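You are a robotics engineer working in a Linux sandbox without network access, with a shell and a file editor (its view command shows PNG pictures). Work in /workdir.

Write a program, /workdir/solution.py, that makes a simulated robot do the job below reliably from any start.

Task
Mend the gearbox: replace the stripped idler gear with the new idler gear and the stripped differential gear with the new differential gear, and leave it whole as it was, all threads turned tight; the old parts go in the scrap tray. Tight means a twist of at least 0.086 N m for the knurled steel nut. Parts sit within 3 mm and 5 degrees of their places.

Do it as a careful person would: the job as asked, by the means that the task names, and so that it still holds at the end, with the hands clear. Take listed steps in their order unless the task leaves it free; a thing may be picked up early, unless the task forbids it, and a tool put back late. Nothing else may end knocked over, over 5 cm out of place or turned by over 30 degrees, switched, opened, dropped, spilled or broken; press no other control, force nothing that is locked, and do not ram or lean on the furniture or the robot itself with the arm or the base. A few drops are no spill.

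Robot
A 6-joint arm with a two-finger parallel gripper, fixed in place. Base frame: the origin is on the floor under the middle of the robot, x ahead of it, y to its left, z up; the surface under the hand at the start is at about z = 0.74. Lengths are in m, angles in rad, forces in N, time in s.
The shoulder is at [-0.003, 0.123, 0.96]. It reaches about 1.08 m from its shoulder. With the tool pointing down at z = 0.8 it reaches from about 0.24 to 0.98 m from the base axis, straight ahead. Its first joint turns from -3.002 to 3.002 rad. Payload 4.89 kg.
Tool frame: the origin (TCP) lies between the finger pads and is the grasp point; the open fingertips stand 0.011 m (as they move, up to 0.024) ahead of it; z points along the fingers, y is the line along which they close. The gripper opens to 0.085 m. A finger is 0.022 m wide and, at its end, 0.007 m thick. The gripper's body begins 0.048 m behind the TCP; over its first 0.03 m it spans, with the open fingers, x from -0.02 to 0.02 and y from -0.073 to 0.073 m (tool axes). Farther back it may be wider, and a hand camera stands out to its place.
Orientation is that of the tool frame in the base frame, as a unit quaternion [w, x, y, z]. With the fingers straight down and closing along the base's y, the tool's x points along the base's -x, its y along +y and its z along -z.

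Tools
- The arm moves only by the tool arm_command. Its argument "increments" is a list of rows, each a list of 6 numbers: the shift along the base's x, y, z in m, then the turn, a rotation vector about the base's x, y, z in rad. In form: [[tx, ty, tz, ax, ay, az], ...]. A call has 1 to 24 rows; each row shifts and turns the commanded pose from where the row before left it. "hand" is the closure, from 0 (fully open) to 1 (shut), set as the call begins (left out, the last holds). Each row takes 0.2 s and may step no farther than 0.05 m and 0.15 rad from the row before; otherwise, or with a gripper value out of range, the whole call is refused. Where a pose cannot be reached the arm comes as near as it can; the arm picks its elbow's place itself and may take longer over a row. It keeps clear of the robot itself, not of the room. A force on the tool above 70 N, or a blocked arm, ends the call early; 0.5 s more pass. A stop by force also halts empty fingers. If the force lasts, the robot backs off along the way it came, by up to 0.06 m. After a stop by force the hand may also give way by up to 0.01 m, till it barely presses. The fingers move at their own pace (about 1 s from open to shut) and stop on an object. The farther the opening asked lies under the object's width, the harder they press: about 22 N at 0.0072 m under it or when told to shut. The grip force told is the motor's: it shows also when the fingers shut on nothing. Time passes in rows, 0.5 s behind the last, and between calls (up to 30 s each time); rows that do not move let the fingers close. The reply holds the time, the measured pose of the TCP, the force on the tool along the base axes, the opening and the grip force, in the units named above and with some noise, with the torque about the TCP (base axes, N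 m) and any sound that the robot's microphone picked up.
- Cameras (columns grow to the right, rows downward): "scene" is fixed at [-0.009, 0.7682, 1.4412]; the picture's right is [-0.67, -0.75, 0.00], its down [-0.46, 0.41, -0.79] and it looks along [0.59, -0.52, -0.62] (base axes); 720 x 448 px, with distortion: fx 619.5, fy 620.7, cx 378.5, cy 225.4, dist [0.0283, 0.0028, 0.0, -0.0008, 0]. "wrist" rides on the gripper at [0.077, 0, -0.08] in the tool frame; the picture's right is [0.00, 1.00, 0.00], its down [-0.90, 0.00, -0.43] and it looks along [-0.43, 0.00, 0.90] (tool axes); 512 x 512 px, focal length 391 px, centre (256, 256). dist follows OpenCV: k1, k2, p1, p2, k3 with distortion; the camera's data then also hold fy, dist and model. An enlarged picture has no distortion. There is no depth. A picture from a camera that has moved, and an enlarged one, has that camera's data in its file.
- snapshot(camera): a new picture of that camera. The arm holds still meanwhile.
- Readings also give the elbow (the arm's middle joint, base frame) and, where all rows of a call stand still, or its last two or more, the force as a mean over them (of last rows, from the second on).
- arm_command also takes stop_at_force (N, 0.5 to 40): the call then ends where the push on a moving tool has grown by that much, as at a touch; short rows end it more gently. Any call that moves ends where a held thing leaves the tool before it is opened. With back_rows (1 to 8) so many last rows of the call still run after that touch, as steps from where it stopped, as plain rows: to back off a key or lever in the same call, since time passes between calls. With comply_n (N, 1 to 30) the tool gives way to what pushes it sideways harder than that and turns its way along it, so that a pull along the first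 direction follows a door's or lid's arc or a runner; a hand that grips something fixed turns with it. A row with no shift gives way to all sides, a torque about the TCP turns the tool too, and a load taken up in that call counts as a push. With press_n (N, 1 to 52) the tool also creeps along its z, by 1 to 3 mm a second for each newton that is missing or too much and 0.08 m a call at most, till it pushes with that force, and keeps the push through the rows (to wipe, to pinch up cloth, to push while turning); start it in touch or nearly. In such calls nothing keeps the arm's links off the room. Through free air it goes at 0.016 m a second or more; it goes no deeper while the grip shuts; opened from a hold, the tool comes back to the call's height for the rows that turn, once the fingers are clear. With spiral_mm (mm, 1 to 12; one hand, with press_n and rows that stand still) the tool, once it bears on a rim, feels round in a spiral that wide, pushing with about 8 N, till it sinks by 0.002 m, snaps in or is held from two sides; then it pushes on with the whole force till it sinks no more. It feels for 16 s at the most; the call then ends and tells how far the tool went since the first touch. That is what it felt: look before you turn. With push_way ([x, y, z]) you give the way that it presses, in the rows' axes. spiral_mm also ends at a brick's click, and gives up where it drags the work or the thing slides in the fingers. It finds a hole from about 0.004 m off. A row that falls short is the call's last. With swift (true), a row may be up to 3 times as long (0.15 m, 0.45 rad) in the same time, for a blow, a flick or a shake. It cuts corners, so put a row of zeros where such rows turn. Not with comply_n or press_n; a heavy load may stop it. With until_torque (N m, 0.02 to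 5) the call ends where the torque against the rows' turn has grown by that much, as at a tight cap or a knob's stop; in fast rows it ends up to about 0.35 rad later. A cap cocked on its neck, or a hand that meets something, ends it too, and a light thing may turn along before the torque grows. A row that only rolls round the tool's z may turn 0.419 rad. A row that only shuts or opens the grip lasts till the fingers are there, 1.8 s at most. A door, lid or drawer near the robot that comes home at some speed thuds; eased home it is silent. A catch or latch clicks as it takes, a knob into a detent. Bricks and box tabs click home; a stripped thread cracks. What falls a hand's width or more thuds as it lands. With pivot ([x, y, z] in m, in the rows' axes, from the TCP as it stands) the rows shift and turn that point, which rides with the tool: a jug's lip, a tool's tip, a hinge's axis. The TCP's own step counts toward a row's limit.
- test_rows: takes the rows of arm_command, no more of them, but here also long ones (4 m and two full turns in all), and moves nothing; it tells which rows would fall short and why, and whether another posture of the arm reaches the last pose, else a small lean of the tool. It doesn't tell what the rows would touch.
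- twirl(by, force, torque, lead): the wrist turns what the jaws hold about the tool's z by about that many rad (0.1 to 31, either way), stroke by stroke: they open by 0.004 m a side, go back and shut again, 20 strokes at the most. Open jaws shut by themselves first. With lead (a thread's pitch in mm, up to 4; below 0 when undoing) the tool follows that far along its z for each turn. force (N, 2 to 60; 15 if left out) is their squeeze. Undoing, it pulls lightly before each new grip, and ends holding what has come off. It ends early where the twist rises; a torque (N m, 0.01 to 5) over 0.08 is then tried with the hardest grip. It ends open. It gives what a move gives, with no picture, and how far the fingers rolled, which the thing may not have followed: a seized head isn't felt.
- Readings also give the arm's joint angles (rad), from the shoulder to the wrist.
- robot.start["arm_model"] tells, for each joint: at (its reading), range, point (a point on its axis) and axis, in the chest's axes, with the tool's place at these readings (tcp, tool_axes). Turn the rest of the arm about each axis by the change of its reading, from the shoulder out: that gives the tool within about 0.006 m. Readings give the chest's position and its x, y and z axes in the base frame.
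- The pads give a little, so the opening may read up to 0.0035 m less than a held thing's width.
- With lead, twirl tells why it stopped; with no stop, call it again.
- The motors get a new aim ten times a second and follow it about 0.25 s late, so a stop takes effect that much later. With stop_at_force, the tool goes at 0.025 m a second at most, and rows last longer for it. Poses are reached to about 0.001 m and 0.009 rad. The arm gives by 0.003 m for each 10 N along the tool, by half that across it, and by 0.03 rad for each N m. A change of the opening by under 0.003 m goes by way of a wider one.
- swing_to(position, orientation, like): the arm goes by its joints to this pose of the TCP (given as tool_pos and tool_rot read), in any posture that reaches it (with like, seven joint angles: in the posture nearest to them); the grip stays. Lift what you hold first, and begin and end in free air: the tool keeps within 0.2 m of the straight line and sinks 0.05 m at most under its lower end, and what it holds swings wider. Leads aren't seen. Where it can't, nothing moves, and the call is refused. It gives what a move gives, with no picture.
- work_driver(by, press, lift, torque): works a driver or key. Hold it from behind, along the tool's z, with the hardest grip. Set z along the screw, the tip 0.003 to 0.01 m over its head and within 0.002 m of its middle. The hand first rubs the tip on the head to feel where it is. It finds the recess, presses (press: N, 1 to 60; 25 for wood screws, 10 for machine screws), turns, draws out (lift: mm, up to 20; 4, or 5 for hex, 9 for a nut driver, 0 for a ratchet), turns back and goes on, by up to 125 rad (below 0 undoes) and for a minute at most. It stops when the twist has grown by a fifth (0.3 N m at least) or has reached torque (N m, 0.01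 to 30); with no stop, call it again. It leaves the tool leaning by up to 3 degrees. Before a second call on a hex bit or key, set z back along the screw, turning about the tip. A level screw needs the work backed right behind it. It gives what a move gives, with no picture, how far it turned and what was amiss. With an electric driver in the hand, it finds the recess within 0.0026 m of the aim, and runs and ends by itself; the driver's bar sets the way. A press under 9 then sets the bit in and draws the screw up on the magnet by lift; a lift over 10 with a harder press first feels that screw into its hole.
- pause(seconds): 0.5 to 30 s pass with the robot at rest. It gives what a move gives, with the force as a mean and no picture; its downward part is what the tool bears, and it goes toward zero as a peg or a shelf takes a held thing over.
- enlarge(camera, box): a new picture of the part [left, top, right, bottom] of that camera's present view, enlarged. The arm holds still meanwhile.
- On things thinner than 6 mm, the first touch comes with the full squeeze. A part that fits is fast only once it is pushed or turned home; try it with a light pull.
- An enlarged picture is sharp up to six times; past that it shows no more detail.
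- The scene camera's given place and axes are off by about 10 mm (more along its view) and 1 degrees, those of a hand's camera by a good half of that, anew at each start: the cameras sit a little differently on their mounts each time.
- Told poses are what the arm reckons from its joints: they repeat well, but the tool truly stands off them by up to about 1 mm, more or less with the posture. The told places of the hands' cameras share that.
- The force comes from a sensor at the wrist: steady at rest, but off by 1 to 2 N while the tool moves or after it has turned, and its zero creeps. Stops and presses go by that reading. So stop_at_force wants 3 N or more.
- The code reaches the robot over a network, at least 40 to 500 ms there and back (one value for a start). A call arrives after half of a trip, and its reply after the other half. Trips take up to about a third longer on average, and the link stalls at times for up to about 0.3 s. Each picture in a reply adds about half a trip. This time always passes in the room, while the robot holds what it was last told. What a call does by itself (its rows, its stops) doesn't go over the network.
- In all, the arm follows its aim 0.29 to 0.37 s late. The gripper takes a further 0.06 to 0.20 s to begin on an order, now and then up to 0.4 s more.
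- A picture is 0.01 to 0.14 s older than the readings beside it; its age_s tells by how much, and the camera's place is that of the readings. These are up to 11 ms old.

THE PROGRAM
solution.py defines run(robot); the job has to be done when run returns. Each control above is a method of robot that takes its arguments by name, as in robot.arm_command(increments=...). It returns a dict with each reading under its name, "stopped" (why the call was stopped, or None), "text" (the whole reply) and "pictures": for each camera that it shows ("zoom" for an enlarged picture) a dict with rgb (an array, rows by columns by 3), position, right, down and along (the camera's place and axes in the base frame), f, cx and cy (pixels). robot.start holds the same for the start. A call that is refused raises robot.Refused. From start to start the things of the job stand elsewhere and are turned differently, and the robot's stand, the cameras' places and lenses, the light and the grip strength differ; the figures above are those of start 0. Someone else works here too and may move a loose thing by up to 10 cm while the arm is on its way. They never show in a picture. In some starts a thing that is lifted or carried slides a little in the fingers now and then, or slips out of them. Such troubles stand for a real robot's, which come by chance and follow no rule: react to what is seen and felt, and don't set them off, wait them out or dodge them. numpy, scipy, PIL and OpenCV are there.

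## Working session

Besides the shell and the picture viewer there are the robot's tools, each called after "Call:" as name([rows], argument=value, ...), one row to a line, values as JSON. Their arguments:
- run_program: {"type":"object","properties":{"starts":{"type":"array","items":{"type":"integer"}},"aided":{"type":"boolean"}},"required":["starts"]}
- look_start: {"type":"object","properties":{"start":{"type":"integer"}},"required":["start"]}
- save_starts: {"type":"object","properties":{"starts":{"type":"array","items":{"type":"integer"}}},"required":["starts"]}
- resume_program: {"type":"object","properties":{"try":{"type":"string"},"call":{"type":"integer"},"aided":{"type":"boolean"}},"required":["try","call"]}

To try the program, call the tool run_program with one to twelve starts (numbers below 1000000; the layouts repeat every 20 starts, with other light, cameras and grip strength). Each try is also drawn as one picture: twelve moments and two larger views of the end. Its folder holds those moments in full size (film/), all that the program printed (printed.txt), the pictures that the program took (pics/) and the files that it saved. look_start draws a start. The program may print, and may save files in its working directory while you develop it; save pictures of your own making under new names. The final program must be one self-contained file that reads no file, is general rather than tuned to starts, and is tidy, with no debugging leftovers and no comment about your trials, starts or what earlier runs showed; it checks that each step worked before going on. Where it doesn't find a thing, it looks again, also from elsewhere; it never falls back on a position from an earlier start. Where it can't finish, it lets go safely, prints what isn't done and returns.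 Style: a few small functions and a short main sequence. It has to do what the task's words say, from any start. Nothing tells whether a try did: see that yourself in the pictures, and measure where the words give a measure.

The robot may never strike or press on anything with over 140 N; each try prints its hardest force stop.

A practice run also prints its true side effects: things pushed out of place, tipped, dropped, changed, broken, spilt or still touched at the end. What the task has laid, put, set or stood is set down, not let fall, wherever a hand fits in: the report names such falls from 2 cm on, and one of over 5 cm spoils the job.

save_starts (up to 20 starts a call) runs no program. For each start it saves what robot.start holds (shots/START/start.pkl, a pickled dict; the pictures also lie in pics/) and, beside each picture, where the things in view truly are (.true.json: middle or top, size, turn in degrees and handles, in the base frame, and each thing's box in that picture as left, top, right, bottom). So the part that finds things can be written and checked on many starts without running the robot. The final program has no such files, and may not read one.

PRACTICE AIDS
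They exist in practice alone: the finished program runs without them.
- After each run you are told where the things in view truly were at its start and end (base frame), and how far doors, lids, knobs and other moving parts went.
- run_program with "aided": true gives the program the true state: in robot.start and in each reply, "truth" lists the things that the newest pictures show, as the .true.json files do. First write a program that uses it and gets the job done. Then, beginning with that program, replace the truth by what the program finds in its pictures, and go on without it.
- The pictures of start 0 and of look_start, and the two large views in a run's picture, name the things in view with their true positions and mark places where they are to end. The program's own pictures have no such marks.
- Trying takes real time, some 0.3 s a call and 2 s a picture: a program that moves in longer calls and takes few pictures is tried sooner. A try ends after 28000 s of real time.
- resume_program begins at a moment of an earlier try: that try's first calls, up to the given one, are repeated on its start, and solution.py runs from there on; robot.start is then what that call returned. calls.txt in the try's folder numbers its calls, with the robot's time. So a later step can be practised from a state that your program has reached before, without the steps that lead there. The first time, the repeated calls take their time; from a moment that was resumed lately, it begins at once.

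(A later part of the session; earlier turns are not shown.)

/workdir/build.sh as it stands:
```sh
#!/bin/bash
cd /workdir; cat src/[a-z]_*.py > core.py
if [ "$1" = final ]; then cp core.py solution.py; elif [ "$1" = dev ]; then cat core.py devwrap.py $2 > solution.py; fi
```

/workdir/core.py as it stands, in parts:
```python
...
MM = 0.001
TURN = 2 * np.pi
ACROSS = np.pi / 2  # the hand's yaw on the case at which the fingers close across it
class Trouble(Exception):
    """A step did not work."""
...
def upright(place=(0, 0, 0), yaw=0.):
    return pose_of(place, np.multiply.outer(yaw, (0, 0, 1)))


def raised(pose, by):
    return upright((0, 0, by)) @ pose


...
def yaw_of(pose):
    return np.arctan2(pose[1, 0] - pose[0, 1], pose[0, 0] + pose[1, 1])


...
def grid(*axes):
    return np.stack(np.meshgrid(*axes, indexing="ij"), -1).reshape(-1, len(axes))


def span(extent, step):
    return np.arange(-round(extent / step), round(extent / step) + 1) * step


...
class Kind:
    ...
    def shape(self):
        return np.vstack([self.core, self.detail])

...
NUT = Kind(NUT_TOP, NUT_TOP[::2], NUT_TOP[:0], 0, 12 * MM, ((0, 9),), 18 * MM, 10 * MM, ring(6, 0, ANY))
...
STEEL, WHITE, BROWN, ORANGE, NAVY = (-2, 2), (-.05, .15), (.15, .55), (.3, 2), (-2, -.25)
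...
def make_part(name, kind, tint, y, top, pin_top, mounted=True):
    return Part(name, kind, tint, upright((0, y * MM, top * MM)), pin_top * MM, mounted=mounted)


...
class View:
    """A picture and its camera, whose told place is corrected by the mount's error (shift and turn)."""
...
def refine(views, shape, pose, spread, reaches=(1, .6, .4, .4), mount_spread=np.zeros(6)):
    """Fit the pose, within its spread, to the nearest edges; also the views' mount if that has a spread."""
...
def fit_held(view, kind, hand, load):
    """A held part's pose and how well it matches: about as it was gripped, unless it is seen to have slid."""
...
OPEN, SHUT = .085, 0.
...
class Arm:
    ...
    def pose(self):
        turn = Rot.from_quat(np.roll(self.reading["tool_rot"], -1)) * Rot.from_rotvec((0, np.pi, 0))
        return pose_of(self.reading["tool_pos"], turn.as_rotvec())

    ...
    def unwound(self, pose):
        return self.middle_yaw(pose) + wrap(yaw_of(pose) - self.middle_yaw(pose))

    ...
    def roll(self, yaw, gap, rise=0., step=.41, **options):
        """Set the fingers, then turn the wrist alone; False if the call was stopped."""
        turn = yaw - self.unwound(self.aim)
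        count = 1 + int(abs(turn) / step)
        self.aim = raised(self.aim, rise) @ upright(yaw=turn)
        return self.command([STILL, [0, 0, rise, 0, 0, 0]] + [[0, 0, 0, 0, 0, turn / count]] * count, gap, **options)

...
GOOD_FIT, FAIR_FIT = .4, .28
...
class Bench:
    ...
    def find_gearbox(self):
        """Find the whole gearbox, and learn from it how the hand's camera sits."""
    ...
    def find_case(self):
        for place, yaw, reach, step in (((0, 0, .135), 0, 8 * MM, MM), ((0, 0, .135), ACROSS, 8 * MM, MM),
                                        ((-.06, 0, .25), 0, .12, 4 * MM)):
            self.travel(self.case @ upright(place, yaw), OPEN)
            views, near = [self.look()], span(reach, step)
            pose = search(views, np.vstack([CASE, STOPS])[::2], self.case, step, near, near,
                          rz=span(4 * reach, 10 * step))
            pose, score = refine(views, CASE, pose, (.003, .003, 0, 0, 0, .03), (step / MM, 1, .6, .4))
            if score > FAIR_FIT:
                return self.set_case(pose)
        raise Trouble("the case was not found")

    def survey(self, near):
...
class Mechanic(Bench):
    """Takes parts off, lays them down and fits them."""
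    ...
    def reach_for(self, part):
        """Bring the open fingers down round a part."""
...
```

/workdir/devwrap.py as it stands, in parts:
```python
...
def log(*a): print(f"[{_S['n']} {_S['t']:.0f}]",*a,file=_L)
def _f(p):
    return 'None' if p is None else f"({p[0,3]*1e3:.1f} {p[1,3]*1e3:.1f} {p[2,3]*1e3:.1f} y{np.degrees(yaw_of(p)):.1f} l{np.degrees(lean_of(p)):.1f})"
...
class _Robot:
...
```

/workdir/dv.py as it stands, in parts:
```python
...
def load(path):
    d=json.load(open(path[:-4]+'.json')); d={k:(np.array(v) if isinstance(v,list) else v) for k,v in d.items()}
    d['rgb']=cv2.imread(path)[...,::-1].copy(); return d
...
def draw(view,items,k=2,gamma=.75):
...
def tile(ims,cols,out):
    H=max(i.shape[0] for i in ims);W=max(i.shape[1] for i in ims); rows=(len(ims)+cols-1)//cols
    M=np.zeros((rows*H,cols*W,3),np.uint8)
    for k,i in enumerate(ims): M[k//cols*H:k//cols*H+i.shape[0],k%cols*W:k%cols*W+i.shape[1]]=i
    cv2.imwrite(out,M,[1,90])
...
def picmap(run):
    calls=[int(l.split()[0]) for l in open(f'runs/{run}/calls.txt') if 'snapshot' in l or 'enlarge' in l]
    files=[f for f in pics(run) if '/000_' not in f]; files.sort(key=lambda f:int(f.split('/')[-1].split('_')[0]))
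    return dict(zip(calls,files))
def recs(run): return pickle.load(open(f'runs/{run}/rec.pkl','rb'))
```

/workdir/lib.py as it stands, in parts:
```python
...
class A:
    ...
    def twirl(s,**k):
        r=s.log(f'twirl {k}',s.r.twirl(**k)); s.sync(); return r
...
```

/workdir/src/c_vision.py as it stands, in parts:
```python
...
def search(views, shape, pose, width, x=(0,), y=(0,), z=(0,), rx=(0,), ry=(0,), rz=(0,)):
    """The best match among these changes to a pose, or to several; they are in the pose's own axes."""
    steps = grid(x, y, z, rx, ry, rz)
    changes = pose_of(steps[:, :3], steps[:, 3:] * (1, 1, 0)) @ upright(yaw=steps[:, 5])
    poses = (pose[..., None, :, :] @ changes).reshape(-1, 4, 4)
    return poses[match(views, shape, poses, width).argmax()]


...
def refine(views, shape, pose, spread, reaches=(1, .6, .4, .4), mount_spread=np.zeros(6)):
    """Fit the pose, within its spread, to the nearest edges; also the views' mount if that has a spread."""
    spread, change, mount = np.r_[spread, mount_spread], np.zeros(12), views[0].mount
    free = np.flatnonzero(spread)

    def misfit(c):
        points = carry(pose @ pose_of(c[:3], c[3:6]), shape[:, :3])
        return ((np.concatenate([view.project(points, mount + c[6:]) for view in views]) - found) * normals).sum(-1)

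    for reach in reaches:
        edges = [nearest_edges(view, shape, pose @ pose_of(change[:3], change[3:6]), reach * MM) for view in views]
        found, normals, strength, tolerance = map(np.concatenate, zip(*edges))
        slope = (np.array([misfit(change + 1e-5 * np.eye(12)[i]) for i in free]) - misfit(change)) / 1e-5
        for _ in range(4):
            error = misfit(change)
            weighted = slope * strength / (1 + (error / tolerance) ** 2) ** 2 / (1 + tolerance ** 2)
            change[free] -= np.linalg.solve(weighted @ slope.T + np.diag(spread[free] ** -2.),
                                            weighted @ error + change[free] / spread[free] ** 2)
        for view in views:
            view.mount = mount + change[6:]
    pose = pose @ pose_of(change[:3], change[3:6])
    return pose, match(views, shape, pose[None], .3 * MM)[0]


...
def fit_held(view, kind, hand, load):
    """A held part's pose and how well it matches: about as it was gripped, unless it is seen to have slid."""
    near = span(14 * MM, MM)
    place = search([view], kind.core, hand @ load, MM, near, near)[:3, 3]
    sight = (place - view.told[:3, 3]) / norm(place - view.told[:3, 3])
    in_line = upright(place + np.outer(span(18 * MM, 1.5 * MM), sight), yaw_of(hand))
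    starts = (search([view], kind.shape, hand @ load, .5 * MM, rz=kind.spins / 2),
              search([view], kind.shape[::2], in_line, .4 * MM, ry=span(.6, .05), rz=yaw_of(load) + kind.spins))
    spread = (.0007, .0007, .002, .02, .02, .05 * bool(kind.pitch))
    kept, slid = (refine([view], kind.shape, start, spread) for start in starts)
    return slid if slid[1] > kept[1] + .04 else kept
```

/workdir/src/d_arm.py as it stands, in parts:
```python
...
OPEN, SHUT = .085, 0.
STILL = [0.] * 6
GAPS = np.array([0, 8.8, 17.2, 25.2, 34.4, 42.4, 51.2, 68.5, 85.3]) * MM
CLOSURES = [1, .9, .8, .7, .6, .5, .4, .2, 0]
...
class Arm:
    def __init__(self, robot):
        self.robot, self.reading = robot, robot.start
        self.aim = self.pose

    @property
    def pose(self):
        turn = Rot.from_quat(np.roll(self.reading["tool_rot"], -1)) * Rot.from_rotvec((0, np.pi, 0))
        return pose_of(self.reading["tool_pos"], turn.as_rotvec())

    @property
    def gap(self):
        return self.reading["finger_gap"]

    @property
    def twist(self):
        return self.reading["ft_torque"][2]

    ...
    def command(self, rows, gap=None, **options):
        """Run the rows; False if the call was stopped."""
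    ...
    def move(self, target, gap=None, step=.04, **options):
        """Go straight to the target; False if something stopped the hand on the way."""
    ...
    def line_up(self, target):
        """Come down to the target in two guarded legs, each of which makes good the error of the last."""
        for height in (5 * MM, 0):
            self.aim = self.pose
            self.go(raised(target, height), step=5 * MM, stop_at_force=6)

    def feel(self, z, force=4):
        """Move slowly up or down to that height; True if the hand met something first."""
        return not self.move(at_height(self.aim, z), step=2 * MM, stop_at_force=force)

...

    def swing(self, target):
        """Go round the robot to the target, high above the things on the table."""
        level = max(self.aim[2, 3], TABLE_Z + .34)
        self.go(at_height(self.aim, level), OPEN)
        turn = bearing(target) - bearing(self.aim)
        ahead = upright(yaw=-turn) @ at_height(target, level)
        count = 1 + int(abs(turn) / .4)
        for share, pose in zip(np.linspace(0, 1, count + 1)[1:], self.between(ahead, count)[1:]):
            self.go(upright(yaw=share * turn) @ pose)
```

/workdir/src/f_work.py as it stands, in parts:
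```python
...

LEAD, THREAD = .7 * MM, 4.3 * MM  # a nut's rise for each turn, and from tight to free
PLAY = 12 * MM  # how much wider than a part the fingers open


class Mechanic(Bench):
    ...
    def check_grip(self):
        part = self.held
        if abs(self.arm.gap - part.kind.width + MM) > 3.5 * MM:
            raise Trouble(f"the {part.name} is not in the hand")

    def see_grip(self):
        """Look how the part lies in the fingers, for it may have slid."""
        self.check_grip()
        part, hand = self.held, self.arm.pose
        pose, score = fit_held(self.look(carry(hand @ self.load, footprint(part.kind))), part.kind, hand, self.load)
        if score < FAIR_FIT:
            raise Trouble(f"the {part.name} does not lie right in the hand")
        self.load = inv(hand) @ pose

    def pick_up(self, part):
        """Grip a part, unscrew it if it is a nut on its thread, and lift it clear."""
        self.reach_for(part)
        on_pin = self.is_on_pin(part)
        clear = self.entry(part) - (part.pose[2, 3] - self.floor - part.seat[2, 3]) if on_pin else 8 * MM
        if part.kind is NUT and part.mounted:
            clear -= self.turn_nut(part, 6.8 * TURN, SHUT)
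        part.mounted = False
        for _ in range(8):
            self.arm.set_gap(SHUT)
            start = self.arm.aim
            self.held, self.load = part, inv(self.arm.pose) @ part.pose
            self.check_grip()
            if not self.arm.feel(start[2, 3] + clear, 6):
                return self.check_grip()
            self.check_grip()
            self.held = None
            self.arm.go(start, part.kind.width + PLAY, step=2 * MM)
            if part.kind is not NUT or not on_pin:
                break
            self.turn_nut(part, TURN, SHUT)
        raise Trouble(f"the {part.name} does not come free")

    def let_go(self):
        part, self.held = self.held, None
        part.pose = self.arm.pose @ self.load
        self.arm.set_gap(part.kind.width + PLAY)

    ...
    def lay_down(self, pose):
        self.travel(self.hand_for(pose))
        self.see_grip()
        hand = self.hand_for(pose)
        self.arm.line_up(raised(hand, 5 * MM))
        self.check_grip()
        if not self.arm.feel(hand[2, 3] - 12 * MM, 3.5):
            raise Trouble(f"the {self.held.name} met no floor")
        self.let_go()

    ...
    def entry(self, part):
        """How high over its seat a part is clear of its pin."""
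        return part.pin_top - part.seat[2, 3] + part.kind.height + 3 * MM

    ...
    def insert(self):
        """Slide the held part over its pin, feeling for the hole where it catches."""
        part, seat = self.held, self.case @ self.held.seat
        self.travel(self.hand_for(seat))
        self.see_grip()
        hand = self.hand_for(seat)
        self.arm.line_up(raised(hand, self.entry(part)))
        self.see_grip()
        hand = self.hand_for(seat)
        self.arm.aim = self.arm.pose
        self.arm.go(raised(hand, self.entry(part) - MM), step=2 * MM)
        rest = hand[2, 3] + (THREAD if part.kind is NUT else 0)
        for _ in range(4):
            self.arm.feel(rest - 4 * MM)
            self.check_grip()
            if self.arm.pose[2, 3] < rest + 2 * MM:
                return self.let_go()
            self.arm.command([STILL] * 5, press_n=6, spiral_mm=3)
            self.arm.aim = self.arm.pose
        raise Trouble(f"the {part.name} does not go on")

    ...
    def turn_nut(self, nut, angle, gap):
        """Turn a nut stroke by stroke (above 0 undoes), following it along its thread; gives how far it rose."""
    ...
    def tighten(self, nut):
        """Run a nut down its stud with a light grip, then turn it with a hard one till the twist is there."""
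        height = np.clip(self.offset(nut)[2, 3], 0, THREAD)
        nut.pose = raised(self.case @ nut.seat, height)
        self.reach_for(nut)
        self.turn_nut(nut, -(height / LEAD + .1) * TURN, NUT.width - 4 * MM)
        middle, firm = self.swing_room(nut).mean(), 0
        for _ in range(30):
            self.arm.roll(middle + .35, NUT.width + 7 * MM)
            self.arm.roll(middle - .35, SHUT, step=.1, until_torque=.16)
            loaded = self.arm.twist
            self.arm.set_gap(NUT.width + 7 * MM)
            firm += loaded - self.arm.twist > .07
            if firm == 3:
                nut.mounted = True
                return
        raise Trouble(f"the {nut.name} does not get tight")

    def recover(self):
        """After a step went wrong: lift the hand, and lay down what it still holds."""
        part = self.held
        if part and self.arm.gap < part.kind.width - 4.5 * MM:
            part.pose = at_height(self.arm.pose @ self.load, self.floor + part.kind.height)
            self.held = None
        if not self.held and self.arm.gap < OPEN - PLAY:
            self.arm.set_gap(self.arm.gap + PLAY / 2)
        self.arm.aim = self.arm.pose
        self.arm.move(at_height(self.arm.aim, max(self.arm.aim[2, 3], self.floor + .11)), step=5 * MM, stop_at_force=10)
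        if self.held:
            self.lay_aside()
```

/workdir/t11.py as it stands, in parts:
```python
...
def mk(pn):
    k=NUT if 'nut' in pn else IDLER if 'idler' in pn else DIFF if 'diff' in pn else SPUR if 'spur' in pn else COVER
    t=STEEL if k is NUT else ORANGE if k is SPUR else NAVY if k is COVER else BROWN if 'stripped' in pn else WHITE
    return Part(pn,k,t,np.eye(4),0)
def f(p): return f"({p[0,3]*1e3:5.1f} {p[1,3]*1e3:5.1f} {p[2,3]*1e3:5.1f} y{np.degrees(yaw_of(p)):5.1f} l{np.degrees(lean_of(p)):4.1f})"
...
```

```bash
cd /workdir && sed -n '/^def run/,$p' runs/009_start0/solution.py | cut -c1-200; sed -E 's/ z=\[[^]]*\]//; s/ p=\[[^]]*\]//' runs/009_start0/printed.txt | cut -c1-260 | tail -50
```

```text
def run(robot):
    a=A(robot); a.go(G(-.066,0,.865),0,hand=hand_for(.03)); a.z(.82); a.z(.8068,step=.004,stop_at_force=5)
    print('zero',tz(a)); a.hand(1); print('zero',tz(a))
    for i in range(6): step(a,.06,'loosen',2)
    step(a,.4,'loosen'); step(a,-.3,'tighten')
    for i in range(12): step(a,-.06,'tighten',2)
    for i in range(3): step(a,-.3,'slip')
    a.gap(.026); print('open',tz(a),nut(a))
    a.roll(0)
    r=a.twirl(by=1,force=60,torque=.2,lead=.7); print(nut(a))
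    r=a.twirl(by=1,force=60,torque=.1,lead=.7); print(nut(a))
    a.go(G(-.066,0,.8068),0); a.hand(1); a.roll(1.5); print(nut(a))
    r=a.twirl(by=3,force=60,torque=.12,lead=.7); print(nut(a))
    a.go(G(-.066,0,.8068),0); a.hand(1); a.roll(1.5); print(nut(a))
    a.roll(-1.5); print('fast',nut(a))
    a.gap(.026); a.z(.865)
go t=2.1 yaw=-0.000 F=[-0.7, 0.0, 0.3] T=[-0.01, -0.08, 0.0] gap=0.0304 g=0.2 
go t=3.6 yaw=0.000 F=[-0.3, 0.3, 0.4] T=[-0.07, -0.04, 0.01] gap=0.0304 g=0.1 
go t=5.5 yaw=0.000 F=[0.0, -0.4, -0.2] T=[0.04, -0.02, -0.01] gap=0.0304 g=0.1 
zero -0.01
hand 1.00 t=12.7 yaw=0.000 F=[-0.7, -2.6, 0.4] T=[0.01, 0.01, -0.01] gap=0.0181 g=22.0 mean force: [-0.11, -1.76, 0.27]
zero -0.01
loosen yaw=3.4 T=-0.05 mean=-0.015 gap=0.0181 g=22.1 nut=[-87.0]
loosen yaw=6.9 T=-0.07 mean=-0.010 gap=0.0181 g=21.7 nut=[-84.0]
loosen yaw=10.3 T=-0.05 mean=-0.020 gap=0.0181 g=22.0 nut=[-80.0]
loosen yaw=13.8 T=-0.04 mean=-0.005 gap=0.0181 g=21.5 nut=[-77.0]
loosen yaw=17.2 T=-0.03 mean=-0.015 gap=0.0181 g=21.9 nut=[-73.0]
loosen yaw=20.6 T=-0.02 mean=0.005 gap=0.0181 g=21.8 nut=[-70.0]
loosen yaw=43.5 T=-0.04 mean=-0.010 gap=0.0181 g=21.7 nut=[-47.0]
tighten yaw=26.4 T=-0.01 mean=0.003 gap=0.0181 g=21.5 nut=[-64.0]
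tighten yaw=22.9 T=0.01 mean=-0.020 gap=0.0181 g=21.9 nut=[-68.0]
tighten yaw=19.5 T=0.0 mean=-0.010 gap=0.0181 g=21.5 nut=[-71.0]
tighten yaw=16.0 T=0.01 mean=-0.005 gap=0.0181 g=22.3 nut=[-75.0]
tighten yaw=12.6 T=0.01 mean=-0.010 gap=0.0181 g=22.1 nut=[-78.0]
tighten yaw=9.2 T=0.04 mean=0.000 gap=0.0181 g=22.0 nut=[-81.0]
tighten yaw=5.7 T=0.05 mean=0.005 gap=0.0181 g=21.7 nut=[-85.0]
tighten yaw=2.3 T=0.04 mean=-0.005 gap=0.0181 g=21.7 nut=[-88.0]
tighten yaw=-1.1 T=0.05 mean=-0.005 gap=0.0181 g=22.1 nut=[-91.0]
tighten yaw=-4.6 T=0.09 mean=0.015 gap=0.0181 g=22.1 nut=[-95.0]
tighten yaw=-8.0 T=0.08 mean=0.015 gap=0.0181 g=22.2 nut=[-98.0]
tighten yaw=-11.5 T=0.06 mean=0.000 gap=0.0181 g=21.9 nut=[-98.0]
tighten yaw=-14.9 T=0.05 mean=-0.015 gap=0.0181 g=21.6 nut=[-98.0]
slip yaw=-32.1 T=0.12 mean=0.030 gap=0.0176 g=21.8 nut=[-105.0]
slip yaw=-49.3 T=0.17 mean=0.063 gap=0.0176 g=21.8 nut=[-117.0]
slip yaw=-66.5 T=0.04 mean=0.000 gap=0.0176 g=21.8 nut=[-117.0]
hand 0.69 t=137.2 yaw=-1.159 F=[1.9, 1.3, -2.2] T=[-0.18, 0.29, 0.01] gap=0.0256 g=0.0 mean force: [1.87, 1.3, -2.29]
open 0.022500000000000003 [-117.0]
roll t=144.8 yaw=0.000 F=[0.0, -0.3, -0.6] T=[0.04, -0.02, 0.01] gap=0.026 g=0.1 
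twirl {'by': 1, 'force': 60, 'torque': 0.2, 'lead': 0.7} t=152.7 yaw=-0.999 F=[1.4, 0.9, -2.2] T=[-0.15, 0.21, 0.02] gap=0.0279 g=0.0 mean force: [1.61, 1.02, -2.12] | fingers rolled: 0.995 | strokes: 1
[-118.0]
twirl {'by': 1, 'force': 60, 'torque': 0.1, 'lead': 0.7} t=167.8 yaw=-1.287 F=[2.5, 1.6, -2.5] T=[-0.24, 0.39, 0.01] gap=0.0279 g=0.1 mean force: [2.57, 1.54, -2.69] | fingers rolled: 0.262 | strokes: 2 | stopped: the twist at the wrist rose to the torque aske
[-118.0]
go t=171.4 yaw=-0.002 F=[0.0, -0.1, -0.9] T=[0.0, 0.0, 0.0] gap=0.0279 g=0.1 
hand 1.00 t=173.1 yaw=-0.002 F=[-0.1, 0.2, -1.1] T=[0.0, 0.0, -0.01] gap=0.0181 g=22.0 mean force: [-0.06, 0.12, -0.61]
roll t=174.9 yaw=1.500 F=[-2.8, -2.1, 1.1] T=[0.33, -0.37, -0.06] gap=0.0176 g=22.1 
[-51.0]
twirl {'by': 3, 'force': 60, 'torque': 0.12, 'lead': 0.7} t=191.5 yaw=1.021 F=[-1.6, -1.5, 0.8] T=[0.23, -0.25, -0.02] gap=0.0279 g=0.1 mean force: [-1.91, -1.41, 0.59] | fingers rolled: 0.733 | strokes: 2 | stopped: the twist at the wrist rose to the torque a
[-108.0]
go t=194.8 yaw=0.000 F=[0.0, -0.3, -0.7] T=[0.04, -0.03, -0.01] gap=0.0279 g=0.0 
hand 1.00 t=196.5 yaw=0.000 F=[0.6, -2.4, -0.5] T=[-0.12, 0.02, -0.02] gap=0.0176 g=21.8 mean force: [0.2, -1.66, -0.28]
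roll t=198.4 yaw=1.503 F=[-0.4, -4.2, 1.1] T=[0.3, -0.43, -0.05] gap=0.0176 g=21.3 
[-22.0]
roll t=201.6 yaw=-1.496 F=[2.9, 1.9, -3.0] T=[-0.29, 0.41, 0.15] gap=0.0181 g=21.5 
fast [-120.0]
hand 0.69 t=203.9 yaw=-1.499 F=[2.7, 1.5, -3.0] T=[-0.23, 0.4, 0.03] gap=0.026 g=0.1 mean force: [2.66, 1.56, -2.99]
go t=205.3 yaw=-1.499 F=[2.7, 1.5, -2.9] T=[-0.22, 0.42, 0.02] gap=0.026 g=0.0 
```

```bash
cd /workdir && cat > x1.py <<'E'

def run(robot):
    robot=_Robot(robot)
    nuts = [make_part("nut", NUT, STEEL, 38, 68, 67),make_part("nut", NUT, STEEL, -66, 44, 43)]; m=Mechanic(robot,nuts); m.find_gearbox(); a=m.arm
    for nut in nuts:
        m.reach_for(nut); mid=a.unwound(m.case@upright(yaw=ACROSS))
        def yaw():
            r=robot.snapshot(camera='wrist'); return [t['yaw'] for t in r['truth'] if 'nut' in t['name'] and norm(nut.pose[:2,3]-t['centre'][:2])<.01]
        a.roll(mid-.7,NUT.width+7*MM); a.roll(mid+.7,SHUT); log('EXP loose',a.reading['grip_force'],yaw())
        for tq in (.125,.125,.125,.125,.125,.16,.2,.25,.3):
            a.roll(mid+.5,NUT.width+7*MM)
            r=a.reading=robot.twirl(by=1,force=60,torque=tq,lead=.7); a.aim=a.pose
            log('EXP',tq,yaw(),_f(a.pose),round(np.degrees(mid)),r['stopped'],'|',[l for l in r['text'].split('\n') if not l.startswith(_SKIP)],[k for k in r if k not in robot.start])
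E
./build.sh dev x1.py
```

```text
(no output)
```

Call:
run_program(starts=[0,8], aided=true)

```text
start 0: the program ran to its end; ended at 329 s after 86 calls; force stops 0; side effects: none; picture: runs/014_start0/film.png
truly, at the start (base frame, m): idler gear middle [0.468, 0.348, 0.756], turned -77.0 degrees; differential gear middle [0.347, 0.22, 0.754], turned -14.0 degrees; gearbox cover middle [0.544, 0.319, 0.772], turned -90.0 degrees; spur gear middle [0.544, 0.357, 0.8], turned -90.0 degrees; knurled steel nut middle [0.544, 0.385, 0.787], turned -90.0 degrees; knurled steel nut middle [0.544, 0.253, 0.787], turned -90.0 degrees; knurled steel nut middle [0.544, 0.357, 0.811], turned -90.0 degrees; stripped differential gear middle [0.544, 0.295, 0.777], turned -90.0 degrees; scrap top [0.604, 0.531, 0.753], turned -90.0 degrees; gearbox case middle [0.544, 0.321, 0.782], turned -90.0 degrees; gearbox board middle [0.569, 0.316, 0.747], turned -90.0 degrees; scrap tray middle [0.604, 0.531, 0.76], turned -90.0 degrees
truly, at the end (base frame, m): idler gear middle [0.468, 0.348, 0.756], turned -77.0 degrees; differential gear middle [0.347, 0.22, 0.754], turned -14.0 degrees; gearbox cover middle [0.544, 0.319, 0.772], turned -90.0 degrees; spur gear middle [0.544, 0.357, 0.8], turned -90.0 degrees; knurled steel nut middle [0.545, 0.385, 0.787], turned -90.0 degrees; knurled steel nut middle [0.543, 0.253, 0.787], turned -121.0 degrees; knurled steel nut middle [0.544, 0.357, 0.811], turned -90.0 degrees; stripped differential gear middle [0.544, 0.295, 0.777], turned -90.0 degrees; scrap top [0.604, 0.531, 0.753], turned -90.0 degrees; gearbox case middle [0.544, 0.321, 0.782], turned -90.0 degrees; gearbox board middle [0.569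, 0.316, 0.747], turned -90.0 degrees; scrap tray middle [0.604, 0.531, 0.76], turned -90.0 degrees; gearbox leaflet middle [0.844, 0.314, 0.873], turned -81.0 degrees

start 8: the program ran to its end; ended at 340 s after 86 calls; force stops 0; side effects: none; picture: runs/014_start8/film.png
truly, at the start (base frame, m): idler gear middle [0.333, -0.545, 0.752], turned -169.0 degrees; differential gear middle [0.026, -0.649, 0.763], turned 75.0 degrees; gearbox cover middle [0.319, -0.644, 0.772], turned 180.0 degrees; spur gear middle [0.357, -0.644, 0.8], turned -180.0 degrees; knurled steel nut middle [0.385, -0.644, 0.787], turned 180.0 degrees; knurled steel nut middle [0.253, -0.644, 0.787], turned 180.0 degrees; knurled steel nut middle [0.357, -0.644, 0.811], turned 180.0 degrees; stripped differential gear middle [0.295, -0.644, 0.777], turned -180.0 degrees; scrap top [0.531, -0.704, 0.753], turned -180.0 degrees
truly, at the end (base frame, m): idler gear middle [0.332, -0.54, 0.747], turned -169.0 degrees; differential gear middle [0.026, -0.649, 0.763], turned 75.0 degrees; gearbox cover middle [0.319, -0.644, 0.772], turned 180.0 degrees; spur gear middle [0.357, -0.644, 0.8], turned -180.0 degrees; knurled steel nut middle [0.385, -0.644, 0.787], turned 180.0 degrees; knurled steel nut middle [0.253, -0.644, 0.787], turned 137.0 degrees; knurled steel nut middle [0.357, -0.644, 0.811], turned 180.0 degrees; stripped differential gear middle [0.295, -0.644, 0.777], turned 180.0 degrees; scrap top [0.531, -0.704, 0.753], turned 180.0 degrees; gearbox case middle [0.321, -0.644, 0.782], turned 180.0 degrees; gearbox board middle [0.316, -0.669, 0.747], turned 180.0 degrees; scrap tray middle [0.531, -0.704, 0.76], turned 180.0 degrees; gearbox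 leaflet middle [0.344, -0.935, 0.873], turned 172.0 degrees
```

```bash
cd /workdir; grep -h -E 'EXP|TROUBLE|CRASH' runs/014_start0/log.txt runs/014_start8/log.txt | sed -E "s/, \['mean force.*//" | cut -c1-300; grep -h -m1 'EXP 0' runs/014_start0/log.txt
```

```text
[24 50] EXP loose 22.0 [-9.0]
[27 60] EXP 0.125 [-67.0] (544.5 356.8 832.4 y61.2 l0.2) 90 None | ['fingers rolled: 0.995', 'strokes: 1'] ['mean force', 'fingers rolled', 'strokes']
[30 79] EXP 0.125 [-90.0] (544.8 357.1 831.8 y73.3 l0.3) 90 the twist at the wrist rose to the torque asked for | ['fingers rolled: 0.419', 'strokes: 2', 'stopped: the twist at the wrist rose to the torque asked for'] ['mean force', 'fingers rolled', 'strokes']
[33 96] EXP 0.125 [-90.0] (544.7 357.2 831.9 y102.6 l0.2) 90 the twist at the wrist rose to the torque asked for | ['fingers rolled: 0.0', 'strokes: 2', 'stopped: the twist at the wrist rose to the torque asked for'] ['mean force', 'fingers rolled', 'strokes']
[36 113] EXP 0.125 [-90.0] (544.7 357.4 832.0 y102.9 l0.3) 90 the twist at the wrist rose to the torque asked for | ['fingers rolled: 0.0', 'strokes: 2', 'stopped: the twist at the wrist rose to the torque asked for'] ['mean force', 'fingers rolled', 'strokes']
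[39 130] EXP 0.125 [-90.0] (544.7 357.4 832.0 y102.7 l0.3) 90 the twist at the wrist rose to the torque asked for | ['fingers rolled: 0.0', 'strokes: 2', 'stopped: the twist at the wrist rose to the torque asked for'] ['mean force', 'fingers rolled', 'strokes']
[42 150] EXP 0.16 [-90.0] (545.6 357.8 832.1 y61.6 l0.4) 90 None | ['fingers rolled: 0.995', 'strokes: 2'] ['mean force', 'fingers rolled', 'strokes']
[45 160] EXP 0.2 [-90.0] (545.6 357.6 832.1 y60.9 l0.3) 90 None | ['fingers rolled: 0.995', 'strokes: 1'] ['mean force', 'fingers rolled', 'strokes']
[48 171] EXP 0.25 [-90.0] (545.5 357.6 832.0 y61.2 l0.1) 90 None | ['fingers rolled: 0.995', 'strokes: 1'] ['mean force', 'fingers rolled', 'strokes']
[51 181] EXP 0.3 [-90.0] (545.1 356.9 832.3 y61.5 l0.0) 90 None | ['fingers rolled: 0.995', 'strokes: 1'] ['mean force', 'fingers rolled', 'strokes']
[59 196] EXP loose 22.3 [-9.0]
[62 207] EXP 0.125 [-67.0] (543.7 251.9 807.9 y60.9 l0.3) 90 None | ['fingers rolled: 0.995', 'strokes: 1'] ['mean force', 'fingers rolled', 'strokes']
[65 226] EXP 0.125 [-109.0] (543.9 252.6 808.3 y84.9 l0.1) 90 the twist at the wrist rose to the torque asked for | ['fingers rolled: 0.733', 'strokes: 2', 'stopped: the twist at the wrist rose to the torque asked for'] ['mean force', 'fingers rolled', 'strokes']
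[68 243] EXP 0.125 [-115.0] (543.9 252.7 808.5 y111.2 l0.1) 90 the twist at the wrist rose to the torque asked for | ['fingers rolled: 0.0', 'strokes: 2', 'stopped: the twist at the wrist rose to the torque asked for'] ['mean force', 'fingers rolled', 'strokes']
[71 260] EXP 0.125 [-117.0] (543.9 252.7 808.6 y106.6 l0.1) 90 the twist at the wrist rose to the torque asked for | ['fingers rolled: 0.122', 'strokes: 2', 'stopped: the twist at the wrist rose to the torque asked for'] ['mean force', 'fingers rolled', 'strokes']
[74 276] EXP 0.125 [-118.0] (544.0 252.6 808.8 y104.8 l0.2) 90 the twist at the wrist rose to the torque asked for | ['fingers rolled: 0.122', 'strokes: 2', 'stopped: the twist at the wrist rose to the torque asked for'] ['mean force', 'fingers rolled', 'strokes']
[77 297] EXP 0.16 [-119.0] (544.2 252.9 808.9 y53.9 l0.3) 90 None | ['fingers rolled: 0.995', 'strokes: 2'] ['mean force', 'fingers rolled', 'strokes']
[80 307] EXP 0.2 [-120.0] (544.3 252.9 808.9 y61.0 l0.1) 90 None | ['fingers rolled: 0.995', 'strokes: 1'] ['mean force', 'fingers rolled', 'strokes']
[83 318] EXP 0.25 [-120.0] (544.1 252.6 808.9 y61.4 l0.3) 90 None | ['fingers rolled: 0.995', 'strokes: 1'] ['mean force', 'fingers rolled', 'strokes']
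[86 328] EXP 0.3 [-121.0] (544.1 252.7 808.9 y61.4 l0.1) 90 None | ['fingers rolled: 0.995', 'strokes: 1'] ['mean force', 'fingers rolled', 'strokes']
[24 48] EXP loose 41.9 [-100.0]
[27 58] EXP 0.125 [-157.0] (358.0 -643.5 831.4 y-28.7 l0.2) 0 None | ['fingers rolled: 0.995', 'strokes: 1'] ['mean force', 'fingers rolled', 'strokes']
[30 75] EXP 0.125 [-176.0] (358.0 -643.6 831.4 y4.0 l0.2) 0 the twist at the wrist rose to the torque asked for | ['fingers rolled: 0.14', 'strokes: 2', 'stopped: the twist at the wrist rose to the torque asked for'] ['mean force', 'fingers rolled', 'strokes']
[33 91] EXP 0.125 [-177.0] (358.1 -643.5 831.4 y16.4 l0.1) 0 the twist at the wrist rose to the torque asked for | ['fingers rolled: 0.017', 'strokes: 2', 'stopped: the twist at the wrist rose to the torque asked for'] ['mean force', 'fingers rolled', 'strokes']
[36 108] EXP 0.125 [-177.0] (358.1 -643.5 831.5 y16.4 l0.2) 0 the twist at the wrist rose to the torque asked for | ['fingers rolled: 0.017', 'strokes: 2', 'stopped: the twist at the wrist rose to the torque asked for'] ['mean force', 'fingers rolled', 'strokes']
[39 124] EXP 0.125 [-176.0] (358.2 -643.4 831.5 y19.8 l0.2) 0 the twist at the wrist rose to the torque asked for | ['fingers rolled: 0.105', 'strokes: 2', 'stopped: the twist at the wrist rose to the torque asked for'] ['mean force', 'fingers rolled', 'strokes']
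[42 141] EXP 0.16 [-178.0] (358.2 -643.4 831.6 y14.0 l0.3) 0 the twist at the wrist rose to the torque asked for | ['fingers rolled: 0.017', 'strokes: 2', 'stopped: the twist at the wrist rose to the torque asked for'] ['mean force', 'fingers rolled', 'strokes']
[45 157] EXP 0.2 [-180.0] (358.1 -643.4 831.5 y11.9 l0.3) 0 the twist at the wrist rose to the torque asked for | ['fingers rolled: 0.017', 'strokes: 2', 'stopped: the twist at the wrist rose to the torque asked for'] ['mean force', 'fingers rolled', 'strokes']
[48 173] EXP 0.25 [-180.0] (358.1 -643.4 831.6 y10.4 l0.3) 0 the twist at the wrist rose to the torque asked for | ['fingers rolled: 0.14', 'strokes: 2', 'stopped: the twist at the wrist rose to the torque asked for'] ['mean force', 'fingers rolled', 'strokes']
[51 191] EXP 0.3 [-180.0] (358.2 -643.3 831.6 y-19.8 l0.3) 0 the twist at the wrist rose to the torque asked for | ['fingers rolled: 0.768', 'strokes: 2', 'stopped: the twist at the wrist rose to the torque asked for'] ['mean force', 'fingers rolled', 'strokes']
[59 206] EXP loose 41.6 [-100.0]
[62 215] EXP 0.125 [-157.0] (254.1 -643.8 807.8 y-28.4 l0.1) 0 None | ['fingers rolled: 0.995', 'strokes: 1'] ['mean force', 'fingers rolled', 'strokes']
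[65 232] EXP 0.125 [155.0] (253.9 -643.3 807.5 y14.1 l0.3) 0 the twist at the wrist rose to the torque asked for | ['fingers rolled: 0.471', 'strokes: 2', 'stopped: the twist at the wrist rose to the torque asked for'] ['mean force', 'fingers rolled', 'strokes']
[68 249] EXP 0.125 [158.0] (254.0 -643.3 807.6 y23.8 l0.4) 0 the twist at the wrist rose to the torque asked for | ['fingers rolled: 0.017', 'strokes: 2', 'stopped: the twist at the wrist rose to the torque asked for'] ['mean force', 'fingers rolled', 'strokes']
[71 264] EXP 0.125 [160.0] (254.1 -643.3 807.8 y25.2 l0.3) 0 the twist at the wrist rose to the torque asked for | ['fingers rolled: 0.017', 'strokes: 2', 'stopped: the twist at the wrist rose to the torque asked for'] ['mean force', 'fingers rolled', 'strokes']
[74 280] EXP 0.125 [159.0] (254.3 -643.4 808.0 y24.7 l0.3) 0 the twist at the wrist rose to the torque asked for | ['fingers rolled: 0.0', 'strokes: 2', 'stopped: the twist at the wrist rose to the torque asked for'] ['mean force', 'fingers rolled', 'strokes']
[77 297] EXP 0.16 [156.0] (254.5 -643.3 808.0 y20.7 l0.2) 0 the twist at the wrist rose to the torque asked for | ['fingers rolled: 0.017', 'strokes: 2', 'stopped: the twist at the wrist rose to the torque asked for'] ['mean force', 'fingers rolled', 'strokes']
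[80 312] EXP 0.2 [150.0] (254.6 -643.3 808.1 y15.3 l0.2) 0 the twist at the wrist rose to the torque asked for | ['fingers rolled: 0.14', 'strokes: 2', 'stopped: the twist at the wrist rose to the torque asked for'] ['mean force', 'fingers rolled', 'strokes']
[83 330] EXP 0.25 [142.0] (254.8 -643.3 808.3 y6.5 l0.3) 0 the twist at the wrist rose to the torque asked for | ['fingers rolled: 0.279', 'strokes: 2', 'stopped: the twist at the wrist rose to the torque asked for'] ['mean force', 'fingers rolled', 'strokes']
[86 340] EXP 0.3 [137.0] (255.0 -643.8 808.5 y-28.8 l0.3) 0 None | ['fingers rolled: 0.995', 'strokes: 1'] ['mean force', 'fingers rolled', 'strokes']
[27 60] EXP 0.125 [-67.0] (544.5 356.8 832.4 y61.2 l0.2) 90 None | ['fingers rolled: 0.995', 'strokes: 1'] ['mean force', 'fingers rolled', 'strokes']
```

```bash
cd /workdir && cat > t13.py <<'E'
from dv import *
from t11 import mk,f
ims=[]
for a in sys.argv[1:]:
    run,n=a.split(':'); n=int(n); M=picmap(run)
    for name,pn,pc,mount,guess,pose,score,T in recs(run):
        if n in pc:
            k=mk(pn).kind; v=View(load(M[n]),mount)
            if name=='fit_held':
                hand,ld=guess; e=hand@ld
                p2,s2=refine([v],k.shape,e,(.0007,.0007,.002,.02,.02,.05*bool(k.pitch))); p3,s3=fit_held(v,k,hand,ld)
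                print(a,pn,'rec',round(score,2),f(inv(e)@pose),'kept',round(s2,2),f(inv(e)@p2),'now',round(s3,2),f(inv(e)@p3))
                im=draw(v,[(k.shape,p3,(0,255,0)),(k.shape,p2,(0,0,255))],k=1)
            else: im=draw(v,[(k.shape,pose,(0,255,0))],k=1)
            ims.append(im)
tile(ims,3,'v/a.jpg')
E
python3 t13.py 012_start4:60 012_start1:60 012_start1:340
```

```text
012_start4:60 spur gear's nut rec 0.62 ( -4.0  -1.9  -4.8 y  0.0 l 4.1) kept 0.2 (  0.0  -0.3  -0.1 y -0.0 l 0.1) now 0.62 ( -4.0  -1.9  -4.8 y  0.0 l 4.1)
012_start1:60 spur gear's nut rec 0.62 (  0.8  -1.4   1.8 y -0.0 l 1.6) kept 0.31 ( -0.2  -0.6  -0.1 y -0.0 l 0.2) now 0.62 (  0.8  -1.4   1.8 y -0.0 l 1.6)
012_start1:340 new differential gear rec 0.39 (  1.0   0.1   0.6 y  0.0 l 0.1) kept 0.39 (  1.0  -0.0   0.7 y -0.1 l 0.2) now 0.39 (  1.0   0.1   0.6 y  0.0 l 0.1)
```

View /workdir/v/a.jpg

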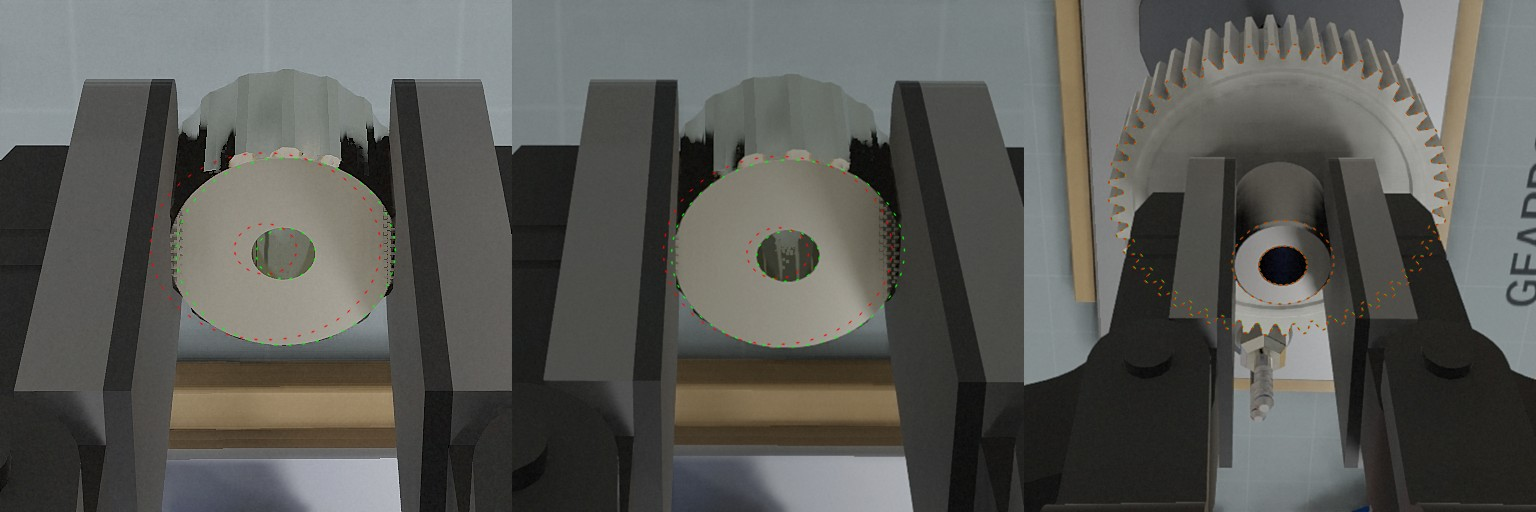

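```bash
cd /workdir && python3 - <<'E'
p='src/c_vision.py'; s=open(p).read()
a=s.index("    starts = (search([view], kind.shape, hand @ load")
s=s[:a]+'''    kept = search([view], kind.shape, hand @ load, .8 * MM, rz=kind.spins / 2)
    slid = search([view], kind.shape[::2], in_line, .4 * MM, ry=span(.6, .05), rz=yaw_of(load) + kind.spins)
    turns = (.02, .02, .05 * bool(kind.pitch))
    kept = refine([view], kind.shape, kept, (.0002, .0002, .0004, *turns), (1.5, 1, .6, .4, .4))
    slid = refine([view], kind.shape, slid, (.001, .001, .002, *turns))
    return slid if slid[1] > kept[1] + .06 else kept
'''
open(p,'w').write(s)
p='src/f_work.py'; s=open(p).read()
s=s.replace('''        """Look how the part lies in the fingers, for it may have slid."""''','''        """Look how the part lies in the fingers, for it may have slid; False if that cannot be made out."""''')
s=s.replace('''        if score < FAIR_FIT:
            raise Trouble(f"the {part.name} does not lie right in the hand")
        self.load = inv(hand) @ pose
''','''        if score > FAIR_FIT:
            self.load = inv(hand) @ pose
        return score > FAIR_FIT
''')
s=s.replace('''            self.held, self.load = part, inv(self.arm.pose) @ part.pose
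''','''            self.held, self.load = part, inv(self.arm.pose) @ part.pose
            self.load[1, 3] = 0  # the fingers centre it
''')
s=s.replace('''        self.arm.line_up(raised(hand, 5 * MM))
        self.check_grip()
''','''        self.arm.move(raised(hand, 10 * MM), step=5 * MM, stop_at_force=6)
        self.check_grip()
''')
s=s.replace('''        self.arm.line_up(raised(hand, self.entry(part)))
        self.see_grip()
''','''        self.arm.line_up(raised(hand, self.entry(part)))
        if not self.see_grip():
            raise Trouble(f"the {part.name} does not lie right in the hand")
''')
s=s.replace('''        for _ in range(4):
            self.arm.feel(rest - 4 * MM)
            self.check_grip()
            if self.arm.pose[2, 3] < rest + 2 * MM:
                return self.let_go()
            self.arm.command([STILL] * 5, press_n=6, spiral_mm=3)
            self.arm.aim = self.arm.pose
''','''        for _ in range(8):
            before = self.arm.pose[2, 3]
            self.arm.feel(rest - 4 * MM)
            self.check_grip()
            if self.arm.pose[2, 3] < rest + 2 * MM:
                return self.let_go()
            if self.arm.pose[2, 3] > before - MM:
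                self.arm.command([STILL] * 5, press_n=6, spiral_mm=3)
                self.arm.aim = self.arm.pose
''')
a=s.index("        self.turn_nut(nut, -(height"); b=s.index("    def recover")
s=s[:a]+'''        self.turn_nut(nut, -(height / LEAD + .3) * TURN, NUT.width - 4 * MM)
        begin = self.arm.unwound(self.case @ upright(yaw=ACROSS + .4))
        if not any(self.arm.twirl(begin, TIGHT) for _ in range(12)):
            raise Trouble(f"the {nut.name} does not get tight")
        self.arm.twirl(begin, FIRM)
        nut.mounted = True

'''+s[b:]
s=s.replace('''PLAY = 12 * MM  # how much wider than a part the fingers open
''','''PLAY = 12 * MM  # how much wider than a part the fingers open
TIGHT, FIRM = .125, .18  # N m: the twist that must be felt on a nut, and what it then gets if the grip allows
''')
s=s.replace("LEAD, THREAD = .7 * MM, 4.3 * MM  # a nut's rise for each turn, and from tight to free\n","THREAD = 4.3 * MM  # a nut's rise from tight to free\n")
open(p,'w').write(s)
p='src/d_arm.py'; s=open(p).read()
s=s.replace('''    @property
    def twist(self):
        return self.reading["ft_torque"][2]

''','')
s=s.replace('''    def swing(self, target):''','''    def twirl(self, yaw, torque):
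        """From that yaw, give the nut between the fingers one tightening stroke; True if its twist rose so high."""
        self.roll(yaw, NUT.width + 7 * MM)
        self.reading = self.robot.twirl(by=.9, force=60, torque=torque, lead=LEAD / MM)
        self.aim = self.pose
        return "torque asked" in (self.reading["stopped"] or "")

    def swing(self, target):''')
s=s.replace("STILL = [0.] * 6\n","LEAD = .7 * MM  # a nut's rise for each turn\nSTILL = [0.] * 6\n")
open(p,'w').write(s)
E
./build.sh; python3 t13.py 012_start4:60 012_start1:60 012_start1:340 012_start2:122; grep -n "def roll" -A8 src/d_arm.py
```

```text
012_start4:60 spur gear's nut rec 0.62 ( -4.0  -1.9  -4.8 y  0.0 l 4.1) kept 0.2 (  0.0  -0.3  -0.1 y -0.0 l 0.1) now 0.63 ( -3.5  -1.8  -4.2 y  0.0 l 3.8)
012_start1:60 spur gear's nut rec 0.62 (  0.8  -1.4   1.8 y -0.0 l 1.6) kept 0.31 ( -0.2  -0.6  -0.1 y -0.0 l 0.2) now 0.62 (  0.7  -1.4   1.7 y -0.0 l 1.6)
012_start1:340 new differential gear rec 0.39 (  1.0   0.1   0.6 y  0.0 l 0.1) kept 0.39 (  1.0  -0.0   0.7 y -0.1 l 0.2) now 0.28 (  1.3  -0.1   0.9 y -0.4 l 1.5)
012_start2:122 cover's nut rec 0.53 (  0.1  -1.2  -1.1 y  0.0 l 1.0) kept 0.23 (  0.2  -0.3  -0.4 y -0.0 l 0.1) now 0.52 (  0.4  -1.2  -0.7 y  0.0 l 0.7)
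84:    def roll(self, yaw, gap, rise=0., step=.41, **options):
85-        """Set the fingers, then turn the wrist alone; False if the call was stopped."""
86-        turn = yaw - self.unwound(self.aim)
87-        count = 1 + int(abs(turn) / step)
88-        self.aim = raised(self.aim, rise) @ upright(yaw=turn)
89-        return self.command([STILL, [0, 0, rise, 0, 0, 0]] + [[0, 0, 0, 0, 0, turn / count]] * count, gap, **options)
90-
91-    def twirl(self, yaw, torque):
92-        """From that yaw, give the nut between the fingers one tightening stroke; True if its twist rose so high."""
```

```bash
cd /workdir && python3 - <<'E'
p='src/c_vision.py'; s=open(p).read()
s=s.replace("""    kept = search([view], kind.shape, hand @ load, .8 * MM, rz=kind.spins / 2)
""","""    kept = search([view], kind.shape, hand @ upright(grid([0], span(1.2 * MM, .4 * MM), [0])) @ load, .5 * MM,
                  rz=kind.spins / 2)
""").replace("(.0002, .0002, .0004, *turns), (1.5, 1, .6, .4, .4))","(.0002, .0002, .0004, *turns))")
open(p,'w').write(s)
E
./build.sh; cat > t14.py <<'E'
from dv import *
from t11 import mk,f
for run in sys.argv[1:]:
    M=picmap(run); o=[]
    for name,pn,pc,mount,guess,pose,score,T in recs(run):
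        if name!='fit_held': continue
        k=mk(pn).kind; v=View(load(M[pc[0]]),mount); hand,ld=guess; ld=ld.copy(); ld[1,3]=0
        p,s=fit_held(v,k,hand,ld); d=((inv(hand)@p)[:3,3]-ld[:3,3])*1e3
        o.append(f"{pn.split()[-2 if 'gear'==pn[-4:] else -1][:4]}{pc[0]}:{s:.2f}({d[0]:.1f},{d[1]:.1f},{d[2]:.1f})")
    print(run,' '.join(o))
E
python3 t14.py 012_start1 012_start2 012_start4 012_start6 012_start8
```

```text
012_start1 nut60:0.63(0.1,0.8,0.3) spur83:0.53(-0.4,0.6,0.4) nut121:0.53(0.0,0.5,0.1) nut199:0.61(0.1,0.4,0.2) cove223:0.54(-0.2,0.4,-0.0) idle251:0.54(0.0,0.6,0.5) diff281:0.40(-0.4,0.5,0.0) idle308:0.54(-0.1,0.8,0.2) idle311:0.57(0.0,0.8,-0.2) diff340:0.39(0.1,-0.2,0.6) diff343:0.42(-0.5,0.4,-0.0) cove370:0.58(-0.2,0.5,-0.2) cove373:0.56(-0.3,0.4,-0.0) nut404:0.56(-0.0,0.6,0.1) nut407:0.53(-0.1,0.7,-0.2)
012_start2 nut61:0.63(-0.1,0.7,-0.3) spur84:0.49(-0.0,0.2,0.7) nut122:0.52(-0.4,0.7,-0.9) nut198:0.54(0.0,0.8,0.1) cove222:0.55(-0.0,0.3,0.1) idle250:0.53(-0.0,0.5,0.0) diff280:0.36(-0.1,0.7,0.2) idle310:0.52(0.1,0.7,0.5) idle313:0.56(-0.0,0.8,-0.1) diff340:0.41(-0.6,0.9,-0.5) diff343:0.42(0.3,0.4,0.2) cove370:0.57(0.0,0.8,-0.4) cove373:0.59(0.0,0.9,0.1) nut404:0.54(-0.0,0.7,-0.1) nut407:0.58(0.2,0.8,0.6)
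012_start4 nut60:0.60(0.1,0.7,0.3) spur83:0.51(-0.4,0.6,-0.1) nut121:0.52(0.2,0.4,0.4) nut199:0.53(-0.0,0.5,-0.0) cove223:0.49(-0.1,0.4,-0.4) idle251:0.53(-0.3,0.4,-0.4) diff281:0.37(-0.5,0.4,-0.1) idle308:0.56(-0.7,0.3,-0.6) idle311:0.58(-0.1,0.6,0.0) diff338:0.41(-0.3,0.3,0.0) diff341:0.45(0.1,0.4,0.2) cove370:0.57(-0.1,0.4,-0.5) cove373:0.58(-0.2,0.5,-0.1) nut405:0.51(-0.3,0.6,-0.9) nut408:0.55(-0.0,0.5,0.0)
012_start6 nut66:0.65(0.2,-0.0,0.6) spur89:0.52(-0.3,0.2,0.3) nut127:0.58(0.3,0.1,0.9) nut205:0.58(-0.1,0.0,-0.2) cove229:0.54(-0.1,-0.0,-0.1) idle257:0.55(-0.3,0.4,-0.4) diff287:0.36(0.0,0.1,0.3) idle317:0.53(0.0,0.4,0.1) idle320:0.53(0.1,0.4,0.3) diff347:0.38(0.0,0.4,-0.2) diff350:0.41(-0.3,0.0,-0.3) cove377:0.60(-0.1,0.0,-0.3) cove380:0.62(-0.1,0.0,-0.2) nut411:0.59(0.2,-0.2,0.6) nut414:0.55(0.0,0.1,0.0)
012_start8 nut59:0.59(0.0,-0.1,0.1) spur82:0.50(-0.2,0.1,0.6) nut120:0.56(-0.3,-0.2,-0.7) nut198:0.54(-0.2,0.0,-0.4) cove222:0.54(0.0,-0.7,-0.1) idle250:0.55(0.0,-0.2,0.2) diff280:0.37(-0.2,-0.3,0.2) idle309:0.53(-0.2,-0.1,-0.2) idle312:0.55(-0.3,0.0,-0.3) diff339:0.40(0.3,0.1,-0.0) diff342:0.43(-0.3,-0.2,-0.2) cove369:0.55(0.3,-0.0,0.2) cove372:0.52(-0.1,-0.2,-0.2) nut403:0.56(0.1,-0.0,0.2) nut406:0.52(0.0,0.1,0.0)
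```

```bash
cd /workdir && ./build.sh dev && python3 -c "import solution"
```

```text
(no output)
```

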